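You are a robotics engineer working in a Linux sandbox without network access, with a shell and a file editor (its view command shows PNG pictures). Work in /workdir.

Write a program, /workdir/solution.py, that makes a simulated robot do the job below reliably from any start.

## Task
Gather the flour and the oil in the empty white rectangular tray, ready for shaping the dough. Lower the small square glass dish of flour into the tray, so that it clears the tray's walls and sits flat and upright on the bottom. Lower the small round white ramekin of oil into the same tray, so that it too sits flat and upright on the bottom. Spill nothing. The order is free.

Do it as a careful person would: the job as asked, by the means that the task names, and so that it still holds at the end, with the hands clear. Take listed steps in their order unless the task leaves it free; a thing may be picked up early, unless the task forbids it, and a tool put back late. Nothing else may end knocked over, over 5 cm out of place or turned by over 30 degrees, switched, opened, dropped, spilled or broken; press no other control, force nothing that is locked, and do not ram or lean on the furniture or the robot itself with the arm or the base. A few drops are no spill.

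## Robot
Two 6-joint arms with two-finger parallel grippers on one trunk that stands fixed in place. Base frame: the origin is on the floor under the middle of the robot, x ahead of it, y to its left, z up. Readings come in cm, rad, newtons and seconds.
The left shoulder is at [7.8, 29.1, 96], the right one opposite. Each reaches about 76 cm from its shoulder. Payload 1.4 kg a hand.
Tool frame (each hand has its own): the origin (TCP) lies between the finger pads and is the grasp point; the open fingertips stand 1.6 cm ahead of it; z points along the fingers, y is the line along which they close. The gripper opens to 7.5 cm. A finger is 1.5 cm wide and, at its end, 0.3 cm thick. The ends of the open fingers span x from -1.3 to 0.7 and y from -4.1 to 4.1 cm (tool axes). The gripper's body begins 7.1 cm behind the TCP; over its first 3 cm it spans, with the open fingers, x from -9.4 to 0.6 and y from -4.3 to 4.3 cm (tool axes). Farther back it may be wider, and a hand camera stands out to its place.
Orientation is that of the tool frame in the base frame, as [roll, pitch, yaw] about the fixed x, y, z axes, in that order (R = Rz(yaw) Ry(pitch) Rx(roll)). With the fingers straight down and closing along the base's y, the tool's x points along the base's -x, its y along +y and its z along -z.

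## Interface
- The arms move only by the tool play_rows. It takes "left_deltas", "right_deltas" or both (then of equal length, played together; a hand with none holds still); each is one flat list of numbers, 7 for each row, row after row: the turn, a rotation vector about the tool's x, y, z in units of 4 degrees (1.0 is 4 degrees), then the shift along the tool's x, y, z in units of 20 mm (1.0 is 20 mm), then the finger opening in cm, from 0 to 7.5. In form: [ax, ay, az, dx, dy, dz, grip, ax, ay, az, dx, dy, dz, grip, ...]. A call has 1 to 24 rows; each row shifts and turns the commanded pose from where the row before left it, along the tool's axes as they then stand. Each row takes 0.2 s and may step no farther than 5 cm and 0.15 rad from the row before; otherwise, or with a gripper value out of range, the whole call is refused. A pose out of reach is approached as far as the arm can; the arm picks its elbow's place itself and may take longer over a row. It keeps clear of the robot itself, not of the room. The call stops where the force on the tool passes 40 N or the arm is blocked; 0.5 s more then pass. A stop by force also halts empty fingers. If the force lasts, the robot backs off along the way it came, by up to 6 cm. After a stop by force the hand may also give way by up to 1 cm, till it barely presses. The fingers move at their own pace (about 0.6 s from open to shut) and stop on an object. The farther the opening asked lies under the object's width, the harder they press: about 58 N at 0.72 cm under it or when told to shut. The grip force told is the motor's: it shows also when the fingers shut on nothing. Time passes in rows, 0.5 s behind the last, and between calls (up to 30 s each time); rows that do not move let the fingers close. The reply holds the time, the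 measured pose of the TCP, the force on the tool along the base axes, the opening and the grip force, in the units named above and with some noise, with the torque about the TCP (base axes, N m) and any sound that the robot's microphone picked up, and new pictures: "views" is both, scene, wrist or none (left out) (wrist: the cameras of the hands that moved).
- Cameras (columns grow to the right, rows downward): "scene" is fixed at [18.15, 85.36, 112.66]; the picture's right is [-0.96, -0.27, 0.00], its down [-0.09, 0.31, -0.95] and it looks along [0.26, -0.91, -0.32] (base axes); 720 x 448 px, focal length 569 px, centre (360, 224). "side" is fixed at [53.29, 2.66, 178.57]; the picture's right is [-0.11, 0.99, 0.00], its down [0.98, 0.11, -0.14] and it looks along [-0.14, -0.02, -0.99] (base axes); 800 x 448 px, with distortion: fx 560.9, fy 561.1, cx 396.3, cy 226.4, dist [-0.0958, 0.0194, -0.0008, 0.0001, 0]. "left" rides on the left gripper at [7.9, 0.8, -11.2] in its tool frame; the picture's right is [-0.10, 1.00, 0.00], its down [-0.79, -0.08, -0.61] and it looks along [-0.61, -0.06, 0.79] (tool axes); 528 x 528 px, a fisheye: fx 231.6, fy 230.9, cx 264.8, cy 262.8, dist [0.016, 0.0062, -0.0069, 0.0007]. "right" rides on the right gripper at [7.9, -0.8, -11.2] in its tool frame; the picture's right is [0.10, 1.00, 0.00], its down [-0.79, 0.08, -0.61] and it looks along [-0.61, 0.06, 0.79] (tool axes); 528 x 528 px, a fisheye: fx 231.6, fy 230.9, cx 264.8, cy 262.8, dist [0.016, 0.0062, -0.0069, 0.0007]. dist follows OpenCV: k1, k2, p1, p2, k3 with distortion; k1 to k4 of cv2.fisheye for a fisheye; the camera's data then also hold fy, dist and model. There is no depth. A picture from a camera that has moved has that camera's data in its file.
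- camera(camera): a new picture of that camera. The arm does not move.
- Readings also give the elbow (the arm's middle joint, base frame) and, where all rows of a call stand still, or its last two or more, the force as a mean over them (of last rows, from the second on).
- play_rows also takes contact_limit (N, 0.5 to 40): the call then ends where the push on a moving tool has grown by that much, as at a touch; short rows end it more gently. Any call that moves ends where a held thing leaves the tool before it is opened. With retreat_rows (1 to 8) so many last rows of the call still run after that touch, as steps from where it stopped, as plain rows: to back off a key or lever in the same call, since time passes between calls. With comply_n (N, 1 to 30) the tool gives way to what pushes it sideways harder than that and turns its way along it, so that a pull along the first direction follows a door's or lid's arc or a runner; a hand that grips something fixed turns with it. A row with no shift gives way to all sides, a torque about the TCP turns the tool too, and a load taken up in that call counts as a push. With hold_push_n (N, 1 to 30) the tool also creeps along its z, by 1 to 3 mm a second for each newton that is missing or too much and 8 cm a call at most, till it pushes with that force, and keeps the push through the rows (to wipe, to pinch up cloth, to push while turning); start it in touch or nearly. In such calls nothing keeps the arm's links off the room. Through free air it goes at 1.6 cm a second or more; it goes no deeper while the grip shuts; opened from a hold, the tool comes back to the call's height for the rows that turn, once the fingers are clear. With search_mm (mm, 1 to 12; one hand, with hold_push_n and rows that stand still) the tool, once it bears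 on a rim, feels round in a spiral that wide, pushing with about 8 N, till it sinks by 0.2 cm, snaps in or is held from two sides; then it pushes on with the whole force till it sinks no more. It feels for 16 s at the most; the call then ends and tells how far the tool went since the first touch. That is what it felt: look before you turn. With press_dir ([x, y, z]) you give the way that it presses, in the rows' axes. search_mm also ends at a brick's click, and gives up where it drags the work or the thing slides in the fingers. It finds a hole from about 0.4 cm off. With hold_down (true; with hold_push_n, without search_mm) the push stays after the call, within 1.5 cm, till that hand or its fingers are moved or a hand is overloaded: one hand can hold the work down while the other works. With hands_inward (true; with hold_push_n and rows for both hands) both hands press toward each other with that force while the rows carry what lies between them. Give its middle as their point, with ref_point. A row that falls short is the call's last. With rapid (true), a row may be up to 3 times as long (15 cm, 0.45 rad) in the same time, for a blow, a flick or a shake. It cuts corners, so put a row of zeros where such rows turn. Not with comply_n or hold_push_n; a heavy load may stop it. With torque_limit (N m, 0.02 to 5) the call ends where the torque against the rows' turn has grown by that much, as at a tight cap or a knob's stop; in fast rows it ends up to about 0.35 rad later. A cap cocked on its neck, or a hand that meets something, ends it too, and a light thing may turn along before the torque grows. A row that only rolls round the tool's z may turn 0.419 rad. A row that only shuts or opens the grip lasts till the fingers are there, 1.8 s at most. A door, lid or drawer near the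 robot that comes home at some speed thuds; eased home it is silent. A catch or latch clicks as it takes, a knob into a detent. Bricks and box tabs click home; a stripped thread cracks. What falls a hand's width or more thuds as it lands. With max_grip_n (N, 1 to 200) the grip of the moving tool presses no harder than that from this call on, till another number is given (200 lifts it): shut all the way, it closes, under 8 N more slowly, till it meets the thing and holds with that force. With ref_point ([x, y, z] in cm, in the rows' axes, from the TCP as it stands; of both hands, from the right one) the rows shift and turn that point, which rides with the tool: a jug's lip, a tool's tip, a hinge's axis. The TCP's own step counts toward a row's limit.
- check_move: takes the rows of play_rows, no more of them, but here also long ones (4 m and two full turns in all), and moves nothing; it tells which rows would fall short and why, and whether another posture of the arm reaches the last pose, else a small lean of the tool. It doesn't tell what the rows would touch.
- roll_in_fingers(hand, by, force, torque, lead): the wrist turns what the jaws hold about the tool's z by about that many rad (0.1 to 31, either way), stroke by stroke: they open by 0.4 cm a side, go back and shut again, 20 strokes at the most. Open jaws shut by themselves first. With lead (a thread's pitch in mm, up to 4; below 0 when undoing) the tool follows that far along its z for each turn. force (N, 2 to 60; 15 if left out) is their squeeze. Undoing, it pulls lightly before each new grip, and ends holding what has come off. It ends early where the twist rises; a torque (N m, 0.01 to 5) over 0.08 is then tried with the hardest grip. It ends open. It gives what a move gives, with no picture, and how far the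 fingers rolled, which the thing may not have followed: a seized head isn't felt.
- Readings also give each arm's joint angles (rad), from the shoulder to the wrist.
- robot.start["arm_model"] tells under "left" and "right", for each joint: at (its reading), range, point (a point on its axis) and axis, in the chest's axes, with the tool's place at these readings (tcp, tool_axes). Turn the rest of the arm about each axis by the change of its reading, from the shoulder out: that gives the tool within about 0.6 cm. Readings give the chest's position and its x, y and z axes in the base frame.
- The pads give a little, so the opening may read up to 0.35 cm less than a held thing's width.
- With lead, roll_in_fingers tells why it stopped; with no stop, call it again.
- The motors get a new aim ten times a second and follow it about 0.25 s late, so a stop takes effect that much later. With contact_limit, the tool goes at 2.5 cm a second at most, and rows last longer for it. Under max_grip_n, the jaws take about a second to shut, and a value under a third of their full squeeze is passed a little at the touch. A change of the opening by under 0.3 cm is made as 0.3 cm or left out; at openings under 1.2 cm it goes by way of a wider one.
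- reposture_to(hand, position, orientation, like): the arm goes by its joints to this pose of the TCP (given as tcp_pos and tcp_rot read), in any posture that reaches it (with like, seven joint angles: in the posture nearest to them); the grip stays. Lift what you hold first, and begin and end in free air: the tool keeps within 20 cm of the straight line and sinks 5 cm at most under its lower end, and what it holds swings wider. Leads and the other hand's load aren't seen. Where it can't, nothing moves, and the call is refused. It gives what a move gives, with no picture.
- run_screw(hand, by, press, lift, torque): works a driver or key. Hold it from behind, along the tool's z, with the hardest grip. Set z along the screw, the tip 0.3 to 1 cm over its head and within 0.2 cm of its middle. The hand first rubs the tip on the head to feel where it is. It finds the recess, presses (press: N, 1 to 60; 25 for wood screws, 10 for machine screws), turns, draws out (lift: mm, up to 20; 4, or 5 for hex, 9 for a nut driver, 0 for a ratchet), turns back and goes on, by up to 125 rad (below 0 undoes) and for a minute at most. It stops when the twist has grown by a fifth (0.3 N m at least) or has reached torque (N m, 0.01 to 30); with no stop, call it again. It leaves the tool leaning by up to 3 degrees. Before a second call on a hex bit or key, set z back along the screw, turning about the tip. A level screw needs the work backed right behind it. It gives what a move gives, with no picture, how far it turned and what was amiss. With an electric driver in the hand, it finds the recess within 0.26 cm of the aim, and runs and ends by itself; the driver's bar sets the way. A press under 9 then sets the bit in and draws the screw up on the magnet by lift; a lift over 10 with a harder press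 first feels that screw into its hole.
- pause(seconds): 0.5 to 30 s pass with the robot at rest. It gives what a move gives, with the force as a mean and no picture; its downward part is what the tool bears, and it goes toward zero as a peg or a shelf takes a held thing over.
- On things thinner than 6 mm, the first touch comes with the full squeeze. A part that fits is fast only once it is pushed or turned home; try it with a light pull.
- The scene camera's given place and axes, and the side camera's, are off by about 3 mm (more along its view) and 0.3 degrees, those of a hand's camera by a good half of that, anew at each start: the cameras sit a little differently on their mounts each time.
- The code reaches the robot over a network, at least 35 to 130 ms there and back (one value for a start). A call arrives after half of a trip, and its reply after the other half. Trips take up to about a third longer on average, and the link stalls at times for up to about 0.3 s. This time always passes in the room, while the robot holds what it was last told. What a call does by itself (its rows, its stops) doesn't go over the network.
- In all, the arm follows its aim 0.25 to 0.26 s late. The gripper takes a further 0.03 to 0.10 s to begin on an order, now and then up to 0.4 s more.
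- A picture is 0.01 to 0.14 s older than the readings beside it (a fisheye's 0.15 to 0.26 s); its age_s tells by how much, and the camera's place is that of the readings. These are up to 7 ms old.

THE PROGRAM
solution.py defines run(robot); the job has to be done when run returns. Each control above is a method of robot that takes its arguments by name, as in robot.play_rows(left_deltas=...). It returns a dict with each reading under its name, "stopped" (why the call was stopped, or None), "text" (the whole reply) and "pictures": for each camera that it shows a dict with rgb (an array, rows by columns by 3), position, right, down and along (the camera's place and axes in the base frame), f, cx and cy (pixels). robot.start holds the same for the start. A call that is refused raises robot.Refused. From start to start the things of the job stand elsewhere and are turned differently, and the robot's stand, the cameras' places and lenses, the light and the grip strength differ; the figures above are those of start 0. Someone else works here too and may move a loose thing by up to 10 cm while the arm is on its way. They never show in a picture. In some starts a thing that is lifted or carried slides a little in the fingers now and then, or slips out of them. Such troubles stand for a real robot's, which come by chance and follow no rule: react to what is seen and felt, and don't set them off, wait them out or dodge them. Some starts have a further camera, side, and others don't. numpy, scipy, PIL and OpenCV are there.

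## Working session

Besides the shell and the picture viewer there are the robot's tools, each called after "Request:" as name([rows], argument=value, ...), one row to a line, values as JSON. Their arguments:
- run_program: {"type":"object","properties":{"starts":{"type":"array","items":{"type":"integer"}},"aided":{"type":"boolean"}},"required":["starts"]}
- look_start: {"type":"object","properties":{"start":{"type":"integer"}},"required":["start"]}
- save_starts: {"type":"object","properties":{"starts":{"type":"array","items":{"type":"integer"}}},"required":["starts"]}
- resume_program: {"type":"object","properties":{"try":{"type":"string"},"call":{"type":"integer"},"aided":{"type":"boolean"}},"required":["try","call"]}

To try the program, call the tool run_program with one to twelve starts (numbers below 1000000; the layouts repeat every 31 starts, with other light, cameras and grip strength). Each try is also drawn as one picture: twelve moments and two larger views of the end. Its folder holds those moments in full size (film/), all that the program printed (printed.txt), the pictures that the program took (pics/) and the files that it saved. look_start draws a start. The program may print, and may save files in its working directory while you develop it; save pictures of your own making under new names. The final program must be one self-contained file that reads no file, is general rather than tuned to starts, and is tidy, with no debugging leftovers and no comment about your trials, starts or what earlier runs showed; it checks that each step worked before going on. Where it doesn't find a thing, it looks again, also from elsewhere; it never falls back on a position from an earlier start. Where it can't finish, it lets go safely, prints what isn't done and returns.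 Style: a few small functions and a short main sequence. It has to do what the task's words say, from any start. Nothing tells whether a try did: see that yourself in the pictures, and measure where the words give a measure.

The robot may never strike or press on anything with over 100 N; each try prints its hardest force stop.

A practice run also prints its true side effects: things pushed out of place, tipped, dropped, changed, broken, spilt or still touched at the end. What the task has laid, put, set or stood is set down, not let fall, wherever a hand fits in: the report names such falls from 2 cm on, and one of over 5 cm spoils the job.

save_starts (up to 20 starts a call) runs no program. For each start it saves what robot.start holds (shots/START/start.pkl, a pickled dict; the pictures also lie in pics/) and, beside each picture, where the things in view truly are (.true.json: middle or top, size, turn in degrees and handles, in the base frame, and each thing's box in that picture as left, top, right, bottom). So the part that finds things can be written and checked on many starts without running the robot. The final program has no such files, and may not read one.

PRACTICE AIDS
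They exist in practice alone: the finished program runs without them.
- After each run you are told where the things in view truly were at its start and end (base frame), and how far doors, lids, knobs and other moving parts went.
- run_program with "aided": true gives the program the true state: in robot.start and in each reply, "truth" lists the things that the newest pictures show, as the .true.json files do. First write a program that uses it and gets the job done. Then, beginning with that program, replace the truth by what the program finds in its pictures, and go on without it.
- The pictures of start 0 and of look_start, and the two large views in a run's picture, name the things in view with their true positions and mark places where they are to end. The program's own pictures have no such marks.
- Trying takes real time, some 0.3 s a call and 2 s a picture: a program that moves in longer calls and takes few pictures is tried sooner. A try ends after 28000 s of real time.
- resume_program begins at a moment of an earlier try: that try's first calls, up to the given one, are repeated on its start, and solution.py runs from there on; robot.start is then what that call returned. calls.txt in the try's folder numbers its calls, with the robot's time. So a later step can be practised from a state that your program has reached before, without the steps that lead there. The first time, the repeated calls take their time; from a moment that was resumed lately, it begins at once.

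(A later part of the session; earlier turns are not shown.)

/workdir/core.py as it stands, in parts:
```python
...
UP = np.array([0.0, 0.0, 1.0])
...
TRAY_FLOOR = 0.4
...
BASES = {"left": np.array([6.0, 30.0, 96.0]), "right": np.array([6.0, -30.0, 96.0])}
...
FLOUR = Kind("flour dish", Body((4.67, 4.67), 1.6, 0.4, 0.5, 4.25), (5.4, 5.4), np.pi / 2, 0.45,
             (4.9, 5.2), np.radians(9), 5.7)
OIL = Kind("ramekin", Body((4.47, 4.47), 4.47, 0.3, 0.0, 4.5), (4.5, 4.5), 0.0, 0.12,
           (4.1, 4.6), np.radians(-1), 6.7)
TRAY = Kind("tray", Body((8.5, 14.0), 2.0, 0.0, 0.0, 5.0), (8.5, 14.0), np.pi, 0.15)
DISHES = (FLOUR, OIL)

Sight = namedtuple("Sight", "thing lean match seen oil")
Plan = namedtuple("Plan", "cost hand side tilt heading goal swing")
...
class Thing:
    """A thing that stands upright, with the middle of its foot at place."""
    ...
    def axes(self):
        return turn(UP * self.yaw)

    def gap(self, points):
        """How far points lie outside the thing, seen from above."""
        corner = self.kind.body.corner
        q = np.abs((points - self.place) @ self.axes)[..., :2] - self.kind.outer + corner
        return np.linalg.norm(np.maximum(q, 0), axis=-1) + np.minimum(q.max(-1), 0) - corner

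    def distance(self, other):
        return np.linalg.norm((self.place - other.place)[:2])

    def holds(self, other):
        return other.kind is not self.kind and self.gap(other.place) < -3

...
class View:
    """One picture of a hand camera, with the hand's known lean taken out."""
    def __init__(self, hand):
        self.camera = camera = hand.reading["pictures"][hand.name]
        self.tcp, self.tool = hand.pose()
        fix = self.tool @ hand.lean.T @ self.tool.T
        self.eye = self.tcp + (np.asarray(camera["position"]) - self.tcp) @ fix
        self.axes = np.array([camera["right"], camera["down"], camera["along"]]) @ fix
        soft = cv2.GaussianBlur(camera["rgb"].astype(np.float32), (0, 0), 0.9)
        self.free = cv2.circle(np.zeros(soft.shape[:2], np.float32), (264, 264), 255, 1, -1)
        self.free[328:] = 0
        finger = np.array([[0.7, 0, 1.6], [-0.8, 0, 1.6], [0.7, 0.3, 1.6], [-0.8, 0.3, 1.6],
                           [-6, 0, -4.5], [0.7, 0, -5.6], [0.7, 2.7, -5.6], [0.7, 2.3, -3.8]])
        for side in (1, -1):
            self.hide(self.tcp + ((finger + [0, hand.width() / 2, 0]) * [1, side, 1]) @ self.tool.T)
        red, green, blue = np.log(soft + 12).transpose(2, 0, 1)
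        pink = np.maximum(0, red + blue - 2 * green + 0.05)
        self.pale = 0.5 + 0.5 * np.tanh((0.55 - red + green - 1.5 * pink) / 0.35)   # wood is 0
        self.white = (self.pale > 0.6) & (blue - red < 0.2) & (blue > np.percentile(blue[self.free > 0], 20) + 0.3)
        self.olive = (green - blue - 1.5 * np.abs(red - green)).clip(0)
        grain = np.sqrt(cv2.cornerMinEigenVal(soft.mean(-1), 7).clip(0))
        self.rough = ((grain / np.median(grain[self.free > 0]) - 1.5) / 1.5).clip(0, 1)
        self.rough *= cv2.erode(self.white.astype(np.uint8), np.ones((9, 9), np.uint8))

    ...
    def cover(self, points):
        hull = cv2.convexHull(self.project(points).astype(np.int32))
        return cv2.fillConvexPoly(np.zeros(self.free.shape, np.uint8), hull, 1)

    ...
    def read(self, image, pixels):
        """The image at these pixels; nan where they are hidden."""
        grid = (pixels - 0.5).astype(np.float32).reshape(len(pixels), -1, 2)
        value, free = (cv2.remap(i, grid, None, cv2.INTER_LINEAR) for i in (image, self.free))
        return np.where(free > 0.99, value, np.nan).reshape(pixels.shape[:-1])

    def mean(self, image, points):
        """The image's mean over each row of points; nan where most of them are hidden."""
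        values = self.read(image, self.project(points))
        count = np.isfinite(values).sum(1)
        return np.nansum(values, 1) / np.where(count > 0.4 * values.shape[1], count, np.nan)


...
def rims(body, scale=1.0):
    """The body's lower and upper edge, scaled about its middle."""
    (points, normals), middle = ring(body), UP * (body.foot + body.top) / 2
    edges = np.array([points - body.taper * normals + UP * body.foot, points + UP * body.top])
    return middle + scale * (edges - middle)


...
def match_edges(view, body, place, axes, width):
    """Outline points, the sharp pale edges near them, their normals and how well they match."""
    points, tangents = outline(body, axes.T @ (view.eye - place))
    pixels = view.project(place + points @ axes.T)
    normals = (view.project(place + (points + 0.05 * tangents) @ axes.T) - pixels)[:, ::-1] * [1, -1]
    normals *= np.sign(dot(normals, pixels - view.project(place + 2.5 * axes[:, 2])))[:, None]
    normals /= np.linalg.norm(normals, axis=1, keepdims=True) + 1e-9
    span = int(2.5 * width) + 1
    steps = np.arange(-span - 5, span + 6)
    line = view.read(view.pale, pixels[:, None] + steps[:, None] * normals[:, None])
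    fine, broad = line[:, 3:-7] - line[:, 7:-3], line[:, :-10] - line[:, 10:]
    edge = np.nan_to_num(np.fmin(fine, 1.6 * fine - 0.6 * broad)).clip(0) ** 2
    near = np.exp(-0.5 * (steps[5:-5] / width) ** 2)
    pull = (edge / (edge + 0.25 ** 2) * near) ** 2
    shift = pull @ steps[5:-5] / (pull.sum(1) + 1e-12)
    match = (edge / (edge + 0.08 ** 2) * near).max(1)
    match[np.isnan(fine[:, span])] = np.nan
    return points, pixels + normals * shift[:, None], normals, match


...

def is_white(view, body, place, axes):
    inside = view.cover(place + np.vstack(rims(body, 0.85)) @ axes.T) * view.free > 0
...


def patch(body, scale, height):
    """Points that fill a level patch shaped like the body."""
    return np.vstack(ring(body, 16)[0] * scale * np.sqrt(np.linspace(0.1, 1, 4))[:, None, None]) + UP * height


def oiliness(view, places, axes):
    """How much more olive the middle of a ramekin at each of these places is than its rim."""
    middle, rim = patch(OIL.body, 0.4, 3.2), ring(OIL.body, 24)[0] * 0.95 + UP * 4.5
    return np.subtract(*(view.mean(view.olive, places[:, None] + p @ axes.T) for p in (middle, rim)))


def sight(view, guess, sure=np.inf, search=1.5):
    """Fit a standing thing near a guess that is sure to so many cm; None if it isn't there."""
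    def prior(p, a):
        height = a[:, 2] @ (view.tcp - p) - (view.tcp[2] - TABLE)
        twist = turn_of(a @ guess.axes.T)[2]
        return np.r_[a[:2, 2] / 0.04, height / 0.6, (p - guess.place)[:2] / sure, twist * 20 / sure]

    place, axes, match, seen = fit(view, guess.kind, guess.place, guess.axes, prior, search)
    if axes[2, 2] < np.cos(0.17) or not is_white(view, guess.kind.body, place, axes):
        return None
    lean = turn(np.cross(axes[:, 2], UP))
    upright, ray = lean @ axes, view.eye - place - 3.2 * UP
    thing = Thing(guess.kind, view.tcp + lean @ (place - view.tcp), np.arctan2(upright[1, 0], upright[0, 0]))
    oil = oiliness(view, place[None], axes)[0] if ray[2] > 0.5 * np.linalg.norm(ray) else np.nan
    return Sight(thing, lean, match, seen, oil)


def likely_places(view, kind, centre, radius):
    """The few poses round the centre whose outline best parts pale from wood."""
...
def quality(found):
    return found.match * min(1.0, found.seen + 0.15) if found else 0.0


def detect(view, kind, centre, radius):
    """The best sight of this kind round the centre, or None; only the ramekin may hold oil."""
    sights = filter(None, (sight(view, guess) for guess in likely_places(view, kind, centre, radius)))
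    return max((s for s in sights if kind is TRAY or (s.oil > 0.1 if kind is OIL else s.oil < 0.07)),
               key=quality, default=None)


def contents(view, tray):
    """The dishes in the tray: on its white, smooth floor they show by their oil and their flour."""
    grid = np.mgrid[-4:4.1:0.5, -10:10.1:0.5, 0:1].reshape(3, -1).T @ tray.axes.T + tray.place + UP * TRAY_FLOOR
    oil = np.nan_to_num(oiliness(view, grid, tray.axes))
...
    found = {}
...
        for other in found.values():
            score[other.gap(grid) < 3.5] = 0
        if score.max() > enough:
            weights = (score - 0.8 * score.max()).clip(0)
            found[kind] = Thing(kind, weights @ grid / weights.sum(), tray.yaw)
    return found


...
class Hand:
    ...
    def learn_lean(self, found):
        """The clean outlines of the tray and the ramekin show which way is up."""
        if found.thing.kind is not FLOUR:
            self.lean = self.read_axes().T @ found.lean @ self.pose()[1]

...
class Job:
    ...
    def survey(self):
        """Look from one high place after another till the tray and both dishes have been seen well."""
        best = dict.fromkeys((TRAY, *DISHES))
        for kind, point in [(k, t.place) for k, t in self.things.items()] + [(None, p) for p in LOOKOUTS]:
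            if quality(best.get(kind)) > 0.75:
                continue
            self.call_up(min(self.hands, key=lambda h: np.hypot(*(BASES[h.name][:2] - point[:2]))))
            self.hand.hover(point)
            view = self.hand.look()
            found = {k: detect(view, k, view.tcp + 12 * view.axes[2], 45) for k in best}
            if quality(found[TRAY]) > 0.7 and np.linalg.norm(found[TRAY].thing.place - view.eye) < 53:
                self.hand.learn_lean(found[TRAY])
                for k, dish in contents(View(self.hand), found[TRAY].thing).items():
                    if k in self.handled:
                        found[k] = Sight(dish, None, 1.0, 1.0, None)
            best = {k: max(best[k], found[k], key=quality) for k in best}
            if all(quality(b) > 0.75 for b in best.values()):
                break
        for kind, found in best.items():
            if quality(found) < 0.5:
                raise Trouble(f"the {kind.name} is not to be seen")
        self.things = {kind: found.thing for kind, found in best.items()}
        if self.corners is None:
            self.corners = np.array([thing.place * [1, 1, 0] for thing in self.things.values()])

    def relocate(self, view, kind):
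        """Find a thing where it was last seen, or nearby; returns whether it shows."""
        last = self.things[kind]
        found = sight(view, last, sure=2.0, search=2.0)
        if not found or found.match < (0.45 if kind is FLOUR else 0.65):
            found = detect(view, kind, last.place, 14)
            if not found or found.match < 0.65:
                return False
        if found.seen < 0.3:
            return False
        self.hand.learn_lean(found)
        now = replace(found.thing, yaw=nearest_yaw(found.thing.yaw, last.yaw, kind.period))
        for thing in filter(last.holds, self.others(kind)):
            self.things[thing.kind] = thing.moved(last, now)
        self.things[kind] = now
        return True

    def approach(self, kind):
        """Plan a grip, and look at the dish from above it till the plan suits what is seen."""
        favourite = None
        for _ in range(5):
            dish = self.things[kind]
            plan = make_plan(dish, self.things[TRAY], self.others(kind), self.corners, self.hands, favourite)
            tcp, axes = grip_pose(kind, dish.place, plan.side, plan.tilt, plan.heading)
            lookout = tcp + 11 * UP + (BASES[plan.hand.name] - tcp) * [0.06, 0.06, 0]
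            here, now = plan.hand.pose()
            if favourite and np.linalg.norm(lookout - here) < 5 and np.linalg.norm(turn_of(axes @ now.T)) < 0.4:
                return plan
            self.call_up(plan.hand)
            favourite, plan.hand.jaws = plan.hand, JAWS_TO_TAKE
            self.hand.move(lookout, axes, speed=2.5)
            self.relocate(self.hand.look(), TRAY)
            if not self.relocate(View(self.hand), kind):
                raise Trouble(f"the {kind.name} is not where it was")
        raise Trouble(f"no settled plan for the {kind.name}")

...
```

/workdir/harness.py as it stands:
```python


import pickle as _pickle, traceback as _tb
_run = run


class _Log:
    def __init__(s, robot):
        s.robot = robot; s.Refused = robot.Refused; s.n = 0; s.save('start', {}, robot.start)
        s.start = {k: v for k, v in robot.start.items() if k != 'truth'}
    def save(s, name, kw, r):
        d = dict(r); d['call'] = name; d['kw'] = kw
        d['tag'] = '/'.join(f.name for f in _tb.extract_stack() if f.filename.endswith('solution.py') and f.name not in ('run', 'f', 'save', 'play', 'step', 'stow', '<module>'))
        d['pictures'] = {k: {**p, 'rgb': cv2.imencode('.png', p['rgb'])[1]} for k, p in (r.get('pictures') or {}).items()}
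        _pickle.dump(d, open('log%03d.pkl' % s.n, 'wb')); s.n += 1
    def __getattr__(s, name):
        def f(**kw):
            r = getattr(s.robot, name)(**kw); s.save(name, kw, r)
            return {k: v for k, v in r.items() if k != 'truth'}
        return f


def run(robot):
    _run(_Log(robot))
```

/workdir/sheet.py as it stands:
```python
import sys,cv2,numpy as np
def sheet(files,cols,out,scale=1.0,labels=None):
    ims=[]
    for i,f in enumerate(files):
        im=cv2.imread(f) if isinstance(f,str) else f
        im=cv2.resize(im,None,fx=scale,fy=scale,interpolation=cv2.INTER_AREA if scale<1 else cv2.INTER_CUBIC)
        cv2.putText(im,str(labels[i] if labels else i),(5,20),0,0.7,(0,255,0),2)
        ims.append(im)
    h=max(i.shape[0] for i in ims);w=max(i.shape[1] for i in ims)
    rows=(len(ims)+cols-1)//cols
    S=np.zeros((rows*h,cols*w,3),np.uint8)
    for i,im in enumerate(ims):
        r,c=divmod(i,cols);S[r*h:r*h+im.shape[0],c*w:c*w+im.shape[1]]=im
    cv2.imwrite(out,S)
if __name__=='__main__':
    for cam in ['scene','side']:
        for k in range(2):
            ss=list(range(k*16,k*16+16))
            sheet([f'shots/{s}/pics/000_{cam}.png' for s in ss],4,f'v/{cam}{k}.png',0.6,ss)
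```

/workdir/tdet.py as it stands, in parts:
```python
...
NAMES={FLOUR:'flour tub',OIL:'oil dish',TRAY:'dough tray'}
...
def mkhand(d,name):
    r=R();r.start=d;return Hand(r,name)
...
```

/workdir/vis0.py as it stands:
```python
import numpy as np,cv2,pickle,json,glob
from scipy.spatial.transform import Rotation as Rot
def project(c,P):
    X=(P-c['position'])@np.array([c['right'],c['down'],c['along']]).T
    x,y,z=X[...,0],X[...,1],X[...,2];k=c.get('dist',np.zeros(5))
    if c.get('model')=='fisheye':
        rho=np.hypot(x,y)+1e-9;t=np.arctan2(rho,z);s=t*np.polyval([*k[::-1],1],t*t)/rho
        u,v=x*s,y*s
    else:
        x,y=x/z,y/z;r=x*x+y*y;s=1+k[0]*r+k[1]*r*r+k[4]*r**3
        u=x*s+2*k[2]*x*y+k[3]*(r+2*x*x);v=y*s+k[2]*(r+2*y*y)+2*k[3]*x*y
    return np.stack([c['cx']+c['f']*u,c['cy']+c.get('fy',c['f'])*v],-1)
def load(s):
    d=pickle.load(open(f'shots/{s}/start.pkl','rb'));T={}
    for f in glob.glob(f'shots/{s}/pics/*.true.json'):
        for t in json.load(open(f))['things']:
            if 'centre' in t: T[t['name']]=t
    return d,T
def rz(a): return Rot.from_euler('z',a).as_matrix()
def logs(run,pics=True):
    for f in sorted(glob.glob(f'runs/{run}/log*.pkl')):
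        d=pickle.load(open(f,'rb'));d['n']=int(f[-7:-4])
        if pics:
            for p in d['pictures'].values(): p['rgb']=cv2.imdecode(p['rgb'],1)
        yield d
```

View /workdir/v/a.png

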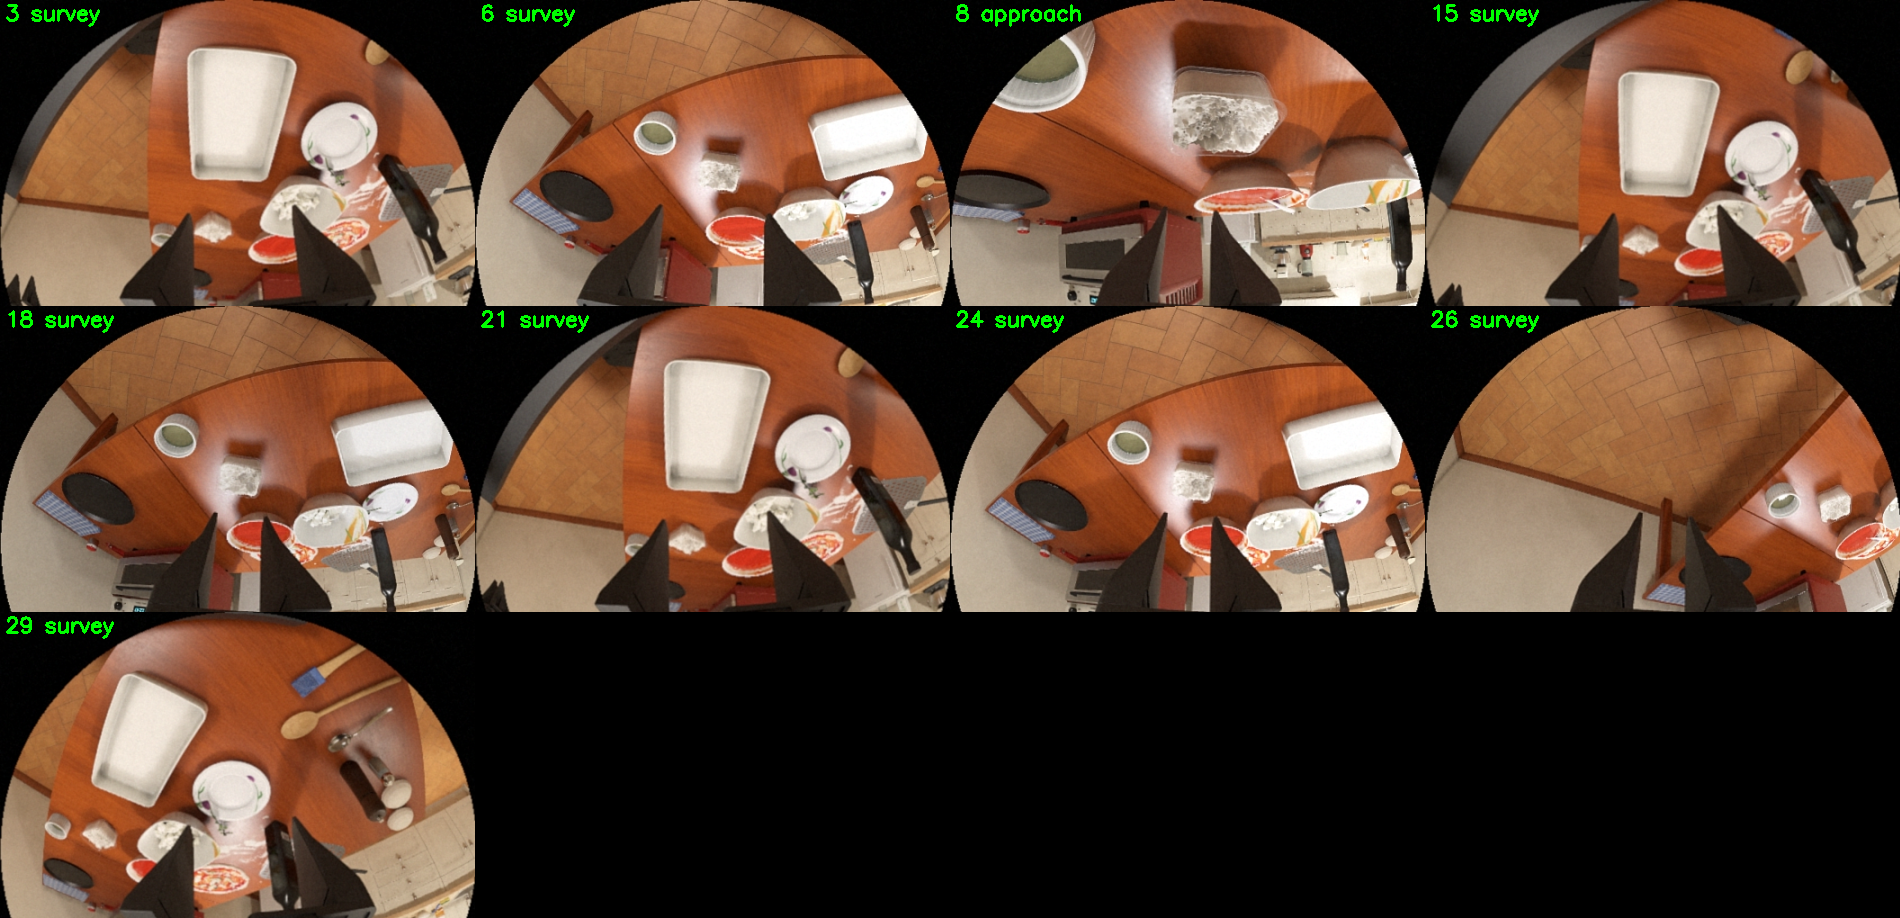

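```bash
cd /workdir && python - <<'EOF'
s=open('core.py').read()
def rep(a,b):
    global s
    assert s.count(a)==1,a
    s=s.replace(a,b)
rep('''    line = view.read(view.pale, pixels[:, None] + steps[:, None] * normals[:, None])
    fine, broad = line[:, 3:-7] - line[:, 7:-3], line[:, :-10] - line[:, 10:]
    edge = np.nan_to_num(np.fmin(fine, 1.6 * fine - 0.6 * broad)).clip(0) ** 2
''','''    line, light = (view.read(i, pixels[:, None] + steps[:, None] * normals[:, None]) for i in (view.pale, view.light))
    fine, broad = line[:, 3:-7] - line[:, 7:-3], line[:, :-10] - line[:, 10:]
    glare = (PAR[0] * (light[:, 7:-3] - light[:, 3:-7])).clip(0, PAR[1]) * (line[:, 3:-7] > 0.6) * (line[:, 7:-3] > 0.5)
    edge = np.nan_to_num(np.fmax(np.fmin(fine, 1.6 * fine - 0.6 * broad), glare)) ** 2
''')
rep('''        self.olive =''','''        self.light = green
        self.olive =''')
rep('DISHES = (FLOUR, OIL)','DISHES = (FLOUR, OIL)\nPAR = [1.0, 0.15]')
open('core.py','w').write(s)
EOF
cat > data.py <<'EOF'
from tdet import *
import glob
def pictures(pattern,want):
    seen=set()
    for run in sorted(sum([glob.glob('runs/'+p) for p in pattern.split()],[])):
        T={};run=run[5:]
        for d in logs(run,False):
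            for t in d.get('truth') or []:
                if 'centre' in t:T[t['name']]=t
            tag=d.get('tag','');ns=[n for n in d['pictures'] if n in BASES]
            if not ns or not d['n'] or not want(tag):continue
            n=ns[0];key=(run.split('_')[1],n,tuple(np.round(np.array(d[n+'_tcp_pos'])/3)),tuple(np.round(T['oil dish']['centre'])),tuple(np.round(T['flour tub']['centre'])))
            if key in seen: continue
            seen.add(key);p=d['pictures'][n];p['rgb']=cv2.imdecode(p['rgb'],1)
            yield run,d,mkhand(d,n),{k:Thing(k,np.array([*T[NAMES[k]]['centre'][:2],T[NAMES[k]]['centre'][2]-T[NAMES[k]]['size'][2]/2]),np.radians(T[NAMES[k]]['yaw'])) for k in NAMES}
EOF
cat > t6.py <<'EOF'
from data import *
rng=np.random.default_rng(0)
for run,d,h,T in pictures('005* 007*',lambda t:any(w in t for w in('approach','take','look','hover','down')) and not any(w in t for w in('survey','check'))):
    v=View(h);k=min(DISHES,key=lambda k:np.linalg.norm(T[k].place[:2]-v.tcp[:2]));t=T[k]
    if k is not FLOUR or t.place[2]>76.2: continue
    out=''
    for par in([0,.15],[1,.15],[1,.25],[1.5,.3]):
        PAR[:]=par;rng=np.random.default_rng(0);E=[];M=[]
        for i in range(5):
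            g=Thing(k,t.place+[*rng.normal(0,1,2),.4],t.yaw+rng.normal(0,.08));f=sight(v,g,2.0,2.0)
            if f:E.append([*(f.thing.place-t.place)[:2],np.degrees(f.thing.yaw-t.yaw)]);M.append(f.match)
        out+=' | %d m%.2f %s ±%.1f'%(len(E),np.mean(M),np.mean(E,0),np.linalg.norm(np.std(E,0)[:2])) if E else ' | none'
    r=v.mean(v.rough,(t.place+patch(k.body,.8,4.25)@t.axes.T)[None])[0]
    print(run[2:],d['n'],'r%.2f'%r,out)
EOF
python t6.py
```

```text
5_start0 6 r0.88  | 5 m0.68 [ 0.4 -1.6 -0.9] ±0.0 | 5 m0.71 [ 0.4 -1.6 -1.1] ±0.0 | 5 m0.70 [ 0.4 -1.6 -1.4] ±0.0 | 5 m0.72 [ 0.5 -1.7 -1.7] ±0.0
5_start0 9 r0.94  | 5 m0.50 [ 0.3 -1.  -0.5] ±0.1 | 5 m0.60 [ 0.4 -1.1 -0.9] ±0.1 | 5 m0.62 [ 0.5 -1.  -1.2] ±0.4 | 5 m0.65 [ 0.6 -1.  -1. ] ±0.5
5_start0 12 r0.92  | 5 m0.46 [ 0.  -1.  -0.8] ±0.1 | 5 m0.62 [ 0.1 -1.  -0.5] ±0.1 | 5 m0.60 [ 0.2 -0.7 -0.9] ±0.6 | 5 m0.66 [ 0.3 -0.7 -0.9] ±0.7
5_start10 6 r0.82  | 5 m0.67 [ 1.1 -1.2 -0.5] ±0.0 | 5 m0.73 [ 1.1 -1.2 -0.5] ±0.0 | 5 m0.73 [ 1.1 -1.2 -0.5] ±0.0 | 5 m0.75 [ 1.1 -1.2 -0.4] ±0.0
5_start10 10 r0.97  | 5 m0.64 [ 0.6 -0.5  0.4] ±0.0 | 5 m0.69 [ 0.6 -0.5  0.4] ±0.0 | 5 m0.69 [ 0.6 -0.5  0.4] ±0.0 | 5 m0.70 [ 0.6 -0.5  0.4] ±0.0
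5_start10 12 r0.98  | 5 m0.61 [ 0.4 -0.6  0.1] ±0.1 | 5 m0.68 [ 0.5 -0.7 -0.2] ±0.0 | 5 m0.68 [ 0.5 -0.7 -0.4] ±0.0 | 5 m0.70 [ 0.5 -0.7 -0.5] ±0.0
5_start4 6 r0.74  | 5 m0.33 [ 2.1  2.3 -1. ] ±0.3 | 5 m0.50 [ 1.9  1.9 -0.8] ±0.2 | 5 m0.49 [ 1.8  1.5 -1.3] ±0.3 | 5 m0.56 [ 1.8  1.4 -1. ] ±0.2
5_start4 10 r0.63  | 5 m0.45 [ 1.   1.1 -1.2] ±0.2 | 5 m0.60 [ 1.1  0.9 -0.3] ±0.4 | 5 m0.60 [ 1.4  1.  -0.2] ±0.3 | 5 m0.66 [ 1.4  1.  -0.1] ±0.3
5_start6 6 r0.98  | 5 m0.85 [ 0.9 -0.2 -1.4] ±0.0 | 5 m0.85 [ 0.9 -0.2 -1.4] ±0.0 | 5 m0.85 [ 0.9 -0.2 -1.4] ±0.0 | 5 m0.85 [ 0.9 -0.2 -1.4] ±0.0
5_start6 9 r0.99  | 5 m0.67 [ 0.7 -0.1 -1.3] ±0.0 | 5 m0.67 [ 0.7 -0.1 -1.3] ±0.0 | 5 m0.67 [ 0.7 -0.1 -1.3] ±0.0 | 5 m0.68 [ 0.7 -0.1 -1.3] ±0.0
5_start6 12 r0.95  | 5 m0.68 [ 0.6 -0.1 -0.9] ±0.1 | 5 m0.72 [ 0.6 -0.1 -1. ] ±0.1 | 5 m0.72 [ 0.6 -0.1 -1.1] ±0.1 | 5 m0.73 [ 0.6 -0.1 -1.2] ±0.1
7_start0 9 r0.93  | 5 m0.76 [ 0.5 -0.8 -3.4] ±0.0 | 5 m0.76 [ 0.4 -0.8 -3.4] ±0.0 | 5 m0.76 [ 0.4 -0.8 -3.4] ±0.0 | 5 m0.76 [ 0.4 -0.8 -3.4] ±0.0
7_start0 12 r0.99  | 5 m0.65 [ 0.3 -0.8 -2.9] ±0.0 | 5 m0.68 [ 0.3 -0.8 -2.6] ±0.0 | 5 m0.68 [ 0.3 -0.8 -2.6] ±0.0 | 5 m0.69 [ 0.3 -0.7 -2.5] ±0.0
7_start0 15 r0.99  | 5 m0.58 [ 0.1 -0.6 -2.5] ±0.0 | 5 m0.67 [ 0.1 -0.6 -2.2] ±0.0 | 5 m0.67 [ 0.1 -0.6 -2.2] ±0.0 | 5 m0.69 [ 0.2 -0.6 -2.1] ±0.0
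7_start10 15 r0.96  | 5 m0.74 [ 0.5 -0.5 -0.1] ±0.0 | 5 m0.77 [ 0.6 -0.5 -0.1] ±0.0 | 5 m0.77 [ 0.6 -0.5 -0.1] ±0.0 | 5 m0.79 [ 0.6 -0.5 -0.2] ±0.0
7_start2 16 r0.95  | 5 m0.69 [ 0.7  0.2 -1.3] ±0.1 | 5 m0.78 [ 0.7  0.3 -1.2] ±0.1 | 5 m0.79 [ 0.7  0.3 -1.3] ±0.1 | 5 m0.81 [ 0.7  0.3 -1.2] ±0.1
7_start2 18 r0.95  | 5 m0.66 [ 0.4  0.2 -1.1] ±0.1 | 5 m0.72 [ 0.4  0.3 -0.5] ±0.1 | 5 m0.72 [ 0.4  0.3 -0.4] ±0.1 | 5 m0.74 [ 0.4  0.3 -0.1] ±0.1
7_start2 21 r0.88  | 5 m0.65 [ 0.3  0.1 -0.7] ±0.1 | 5 m0.72 [  0.3   0.3 -72.4] ±0.1 | 5 m0.74 [  0.3   0.3 -72.4] ±0.1 | 5 m0.75 [  0.3   0.3 -72.4] ±0.1
7_start3 9 r0.67  | 5 m0.66 [-1.6  0.1  1.5] ±0.1 | 5 m0.71 [-1.5  0.1  1.1] ±0.1 | 5 m0.72 [-1.5  0.   0.8] ±0.1 | 5 m0.73 [-1.5  0.   0.6] ±0.1
7_start3 11 r0.77  | 5 m0.52 [-0.9  0.4  0.8] ±0.2 | 5 m0.68 [-0.8  0.4  0.8] ±0.1 | 5 m0.70 [-0.8  0.4  0.7] ±0.1 | 5 m0.68 [-0.4  0.1  0.2] ±1.0
7_start3 14 r0.80  | 5 m0.60 [-1.1  0.7  0.2] ±0.2 | 5 m0.64 [-0.9  0.6  0.2] ±0.2 | 5 m0.63 [-0.9  0.6  0.3] ±0.2 | 5 m0.63 [-0.2  0.3 -0.2] ±1.5
7_start4 8 r0.90  | 5 m0.36 [ 0.9  1.  -1.7] ±0.1 | 5 m0.59 [ 0.6  0.6 -0.9] ±0.1 | 5 m0.61 [ 0.6  0.6 -0.6] ±0.1 | 5 m0.68 [ 0.6  0.6 -0.4] ±0.1
7_start4 34 r0.85  | 5 m0.53 [ 0.6  1.4 -0.8] ±0.1 | 5 m0.64 [ 0.6  1.4 -1. ] ±0.1 | 5 m0.65 [ 0.6  1.4 -1.1] ±0.1 | 5 m0.67 [ 0.6  1.4 -1.3] ±0.1
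7_start4 92 r0.88  | 5 m0.34 [ 0.9  1.1 -1.3] ±0.2 | 5 m0.59 [ 0.5  0.6 -0.5] ±0.1 | 5 m0.61 [ 0.5  0.6 -0.3] ±0.1 | 5 m0.67 [ 0.6  0.6 -0.3] ±0.1
7_start6 10 r0.98  | 5 m0.84 [ 0.9 -0.2 -1.6] ±0.0 | 5 m0.84 [ 0.9 -0.2 -1.6] ±0.0 | 5 m0.84 [ 0.9 -0.2 -1.6] ±0.0 | 5 m0.84 [ 0.9 -0.2 -1.6] ±0.0
```

```bash
cd /workdir && python - <<'EOF'
s=open('core.py').read()
def rep(a,b):
    global s
    assert s.count(a)==1,a
    s=s.replace(a,b)
rep('''(PAR[0] * (light[:, 7:-3] - light[:, 3:-7])).clip(0, PAR[1]) * (line[:, 3:-7] > 0.6) * (line[:, 7:-3] > 0.5)''','''(light[:, 7:-3] - light[:, 3:-7]).clip(0, 0.15) * (np.minimum(line[:, 3:-7], line[:, 7:-3]) > 0.55)''')
rep('\nPAR = [1.0, 0.15]','')
rep('"thing lean match seen oil"','"thing lean match seen oil rough"')
rep('''    return Sight(thing, lean, match, seen, oil)''','''    return Sight(thing, lean, match, seen, oil, roughness(view, place[None], axes)[0])''')
rep('''def sight(view''','''def roughness(view, places, axes):
    """How grainy the top of a dish of flour at each of these places is, from 0 to 1."""
    return view.mean(view.rough, places[:, None] + patch(FLOUR.body, 0.85, FLOUR.body.top) @ axes.T)


def sight(view''')
rep('''    oil = np.nan_to_num(oiliness(view, grid, tray.axes))
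    rough = view.mean(view.rough, grid[:, None] + patch(FLOUR.body, 0.9, 4.25) @ tray.axes.T)
    found = {}
    for kind, score, enough in ((OIL, oil, 0.1), (FLOUR, np.nan_to_num(rough), 0.55)):
''','''    found = {}
    for kind, mark, enough in ((OIL, oiliness, 0.1), (FLOUR, roughness, 0.5)):
        score = np.nan_to_num(mark(view, grid, tray.axes))
''')
rep("Sight(dish, None, 1.0, 1.0, None)","Sight(dish, None, 1.0, 1.0, None, None)")
open('core.py','w').write(s)
EOF
cat > t7.py <<'EOF'
from data import *
import pickle
rows=[];intray=[]
for run,d,h,T in pictures(sys.argv[1],lambda t:'survey' in t):
    v=View(h)
    for k in NAMES:
        for g in likely_places(v,k,v.tcp+12*v.axes[2],45):
            f=sight(v,g)
            if not f: continue
            e=f.thing.distance(T[k]);rows.append((k.name,run,d['n'],e,quality(f),f.match,f.seen,f.oil,f.rough,np.linalg.norm(f.thing.place-v.eye),*f.thing.place[:2]))
    f=detect(v,TRAY,v.tcp+12*v.axes[2],45)
    if quality(f)>.7 and np.linalg.norm(f.thing.place-v.eye)<53:
        h.learn_lean(f);v=View(h);tray=f.thing
        grid = np.mgrid[-4:4.1:0.5, -10:10.1:0.5, 0:1].reshape(3, -1).T @ tray.axes.T + tray.place + UP * TRAY_FLOOR
        c=contents(v,tray);o=np.nanmax(oiliness(v,grid,tray.axes));r=np.nan_to_num(roughness(v,grid,tray.axes))
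        if OIL in c: r[c[OIL].gap(grid)<3.5]=0
        for k,sc in((OIL,o),(FLOUR,r.max())):
            e=np.linalg.norm(((c[k].place-tray.place)-(T[k].place-T[TRAY].place))[:2]) if k in c else np.nan
            intray.append((k.name,run,d['n'],T[TRAY].holds(T[k]),sc,e))
pickle.dump((rows,intray),open('t7.pkl','wb'))
for name in('tray','flour dish','ramekin'):
    R=[r for r in rows if r[0]==name];tr=np.array([r[4:10] for r in R if r[3]<5 and r[4]>.5]);
    print(name,len(tr),'true pct 2/10/50: q',np.percentile(tr[:,0],[2,10,50]).round(2).tolist(),'oil',np.nanpercentile(tr[:,3],[0,2,10,50,100]).round(2).tolist(),'rough',np.nanpercentile(tr[:,4],[0,2,10,50,100]).round(2).tolist())
    ok={'tray':lambda r:r[8]<.3 or 1,'flour dish':lambda r:r[7]<.07,'ramekin':lambda r:r[7]>.1}[name]
    for r in sorted([r for r in R if r[3]>=5 and ok(r)],key=lambda r:-r[4])[:7]: print('   false',r[1],r[2],'e%.0f q%.2f m%.2f s%.2f oil%.2f rough%.2f d%.0f at %.0f %.0f'%r[3:])
for name in('flour dish','ramekin'):
    I=[r for r in intray if r[0]==name]
    print(name,'in: low',[(r[1][4:],r[2],round(r[4],2)) for r in sorted([r for r in I if r[3]],key=lambda r:r[4])[:4]],'err',[(r[1][4:],r[2],round(r[5],1)) for r in sorted([r for r in I if r[3] and r[5]==r[5]],key=lambda r:-r[5])[:4]],'out: high',[(r[1][4:],r[2],round(r[4],2)) for r in sorted([r for r in I if not r[3]],key=lambda r:-r[4])[:3]])
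EOF
python t7.py "005* 006* 007*" 2>&1 | sed 's/np.float[0-9]*//g'
```

```text
tray 161 true pct 2/10/50: q [0.53, 0.61, 0.92] oil [-0.04, -0.02, -0.01, -0.0, 0.01] rough [0.0, 0.0, 0.0, 0.0, 0.8]
   false 005_start0 1 e117 q0.87 m0.96 s0.76 oil0.00 rough0.00 d68 at 54 -89
   false 005_start0 1 e117 q0.87 m0.96 s0.76 oil0.00 rough0.00 d68 at 54 -89
   false 007_start2 13 e40 q0.71 m0.71 s1.00 oil0.00 rough0.25 d53 at 72 27
   false 007_start10 98 e38 q0.67 m0.67 s1.00 oil0.00 rough0.27 d52 at 71 27
   false 007_start4 87 e35 q0.66 m0.66 s0.88 oil0.00 rough0.25 d54 at 74 24
   false 007_start4 21 e33 q0.66 m0.69 s0.80 oilnan roughnan d64 at 73 22
   false 005_start4 3 e29 q0.65 m0.66 s0.84 oil-0.00 rough0.52 d53 at 60 37
flour dish 46 true pct 2/10/50: q [0.53, 0.63, 0.95] oil [-0.01, -0.01, -0.0, 0.0, 0.02] rough [0.41, 0.52, 0.57, 0.78, 0.94]
   false 007_start4 29 e94 q0.84 m0.84 s1.00 oil0.00 rough0.06 d70 at 46 84
   false 005_start4 3 e96 q0.83 m0.83 s1.00 oil0.00 rough0.07 d66 at 46 86
   false 005_start0 1 e95 q0.79 m0.79 s1.00 oil0.00 rough0.00 d64 at 43 -88
   false 005_start6 3 e50 q0.66 m0.66 s1.00 oil-0.01 rough0.37 d63 at 63 3
   false 007_start4 15 e23 q0.65 m0.85 s0.62 oil0.01 rough0.31 d64 at 70 15
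   false 005_start6 3 e47 q0.65 m0.65 s1.00 oil-0.00 rough0.26 d62 at 60 1
   false 007_start4 21 e23 q0.64 m0.83 s0.63 oil0.00 rough0.30 d62 at 69 15
ramekin 40 true pct 2/10/50: q [0.61, 0.83, 0.93] oil [0.0, 0.01, 0.13, 0.2, 0.28] rough [0.2, 0.22, 0.33, 0.52, 0.71]
flour dish in: low [('start3', 35, (0.89)), ('start10', 88, (0.99)), ('start10', 53, (0.99)), ('start10', 161, (1.0))] err [('start3', 35, (1.6)), ('start2', 44, (0.9)), ('start2', 75, (0.7)), ('start10', 161, (0.7))] out: high [('start2', 13, (0.98)), ('start6', 2, (0.44)), ('start0', 3, (0.4))]
ramekin in: low [('start10', 161, (0.22))] err [('start10', 161, (0.5))] out: high [('start2', 13, (0.02)), ('start0', 4, (0.02)), ('start10', 53, (0.02))]
```

```bash
cd /workdir && python - <<'EOF'
s=open('core.py').read()
def rep(a,b):
    global s
    assert s.count(a)==1,a
    s=s.replace(a,b)
rep('''def is_white(view, body, place, axes):
    inside = view.cover(place + np.vstack(rims(body, 0.85)) @ axes.T) * view.free > 0
    return inside.sum() > 30 and (view.pale[inside] > 0.6).mean() > 0.88 and view.white[inside].mean() > 0.45
''','''def is_white(view, kind, place, axes):
    """Whether no wood shows inside an outline, and it is light but for the oil and the shade."""
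    inside = view.cover(place + np.vstack(rims(kind.body, 0.85)) @ axes.T) * view.free > 0
    return (inside.sum() > 30 and (view.pale[inside] > 0.6).mean() > 0.88
            and view.white[inside].mean() > (0.75 if kind is TRAY else 0.4))
''')
rep("is_white(view, guess.kind.body, place, axes)","is_white(view, guess.kind, place, axes)")
rep('''    """The best sight of this kind round the centre, or None; only the ramekin may hold oil."""
    sights = filter(None, (sight(view, guess) for guess in likely_places(view, kind, centre, radius)))
    return max((s for s in sights if kind is TRAY or (s.oil > 0.1 if kind is OIL else s.oil < 0.07)),
               key=quality, default=None)
''','''    """The best sight of this kind round the centre that holds what it should, or None."""
    sights = filter(None, (sight(view, guess) for guess in likely_places(view, kind, centre, radius)))
    filled = (s for s in sights if {TRAY: True, OIL: s.oil > 0.1, FLOUR: s.oil < 0.06 and s.rough > 0.4}[kind])
    return max(filled, key=quality, default=None)
''')
rep('''            if quality(found[TRAY]) > 0.7 and np.linalg.norm(found[TRAY].thing.place - view.eye) < 53:
                self.hand.learn_lean(found[TRAY])
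                for k, dish in contents(View(self.hand), found[TRAY].thing).items():
                    if k in self.handled:
                        found[k] = Sight(dish, None, 1.0, 1.0, None, None)
''','''            if quality(found[TRAY]) > 0.75 and np.linalg.norm(found[TRAY].thing.place - view.eye) < 53:
                self.hand.learn_lean(found[TRAY])
                for k, dish in contents(View(self.hand), found[TRAY].thing).items():
                    if k in self.handled and self.things[TRAY].gap(dish.place) < 8:
                        found[k] = Sight(dish, None, 1.0, 1.0, None, None)
''')
rep("(0.45 if kind is FLOUR else 0.65)","(0.4 if kind is FLOUR else 0.65)")
open('core.py','w').write(s)
EOF
python t7.py "005* 006* 007*" 2>&1 | sed 's/np.float[0-9]*//g' | head -5; cat core.py harness.py > solution.py
```

```text
tray 161 true pct 2/10/50: q [0.53, 0.61, 0.92] oil [-0.04, -0.02, -0.01, -0.0, 0.01] rough [0.0, 0.0, 0.0, 0.0, 0.8]
   false 007_start2 13 e40 q0.71 m0.71 s1.00 oil0.00 rough0.25 d53 at 72 27
   false 007_start10 98 e38 q0.67 m0.67 s1.00 oil0.00 rough0.27 d52 at 71 27
   false 007_start4 87 e35 q0.66 m0.66 s0.88 oil0.00 rough0.25 d54 at 74 24
   false 007_start4 21 e33 q0.66 m0.69 s0.80 oilnan roughnan d64 at 73 22
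```

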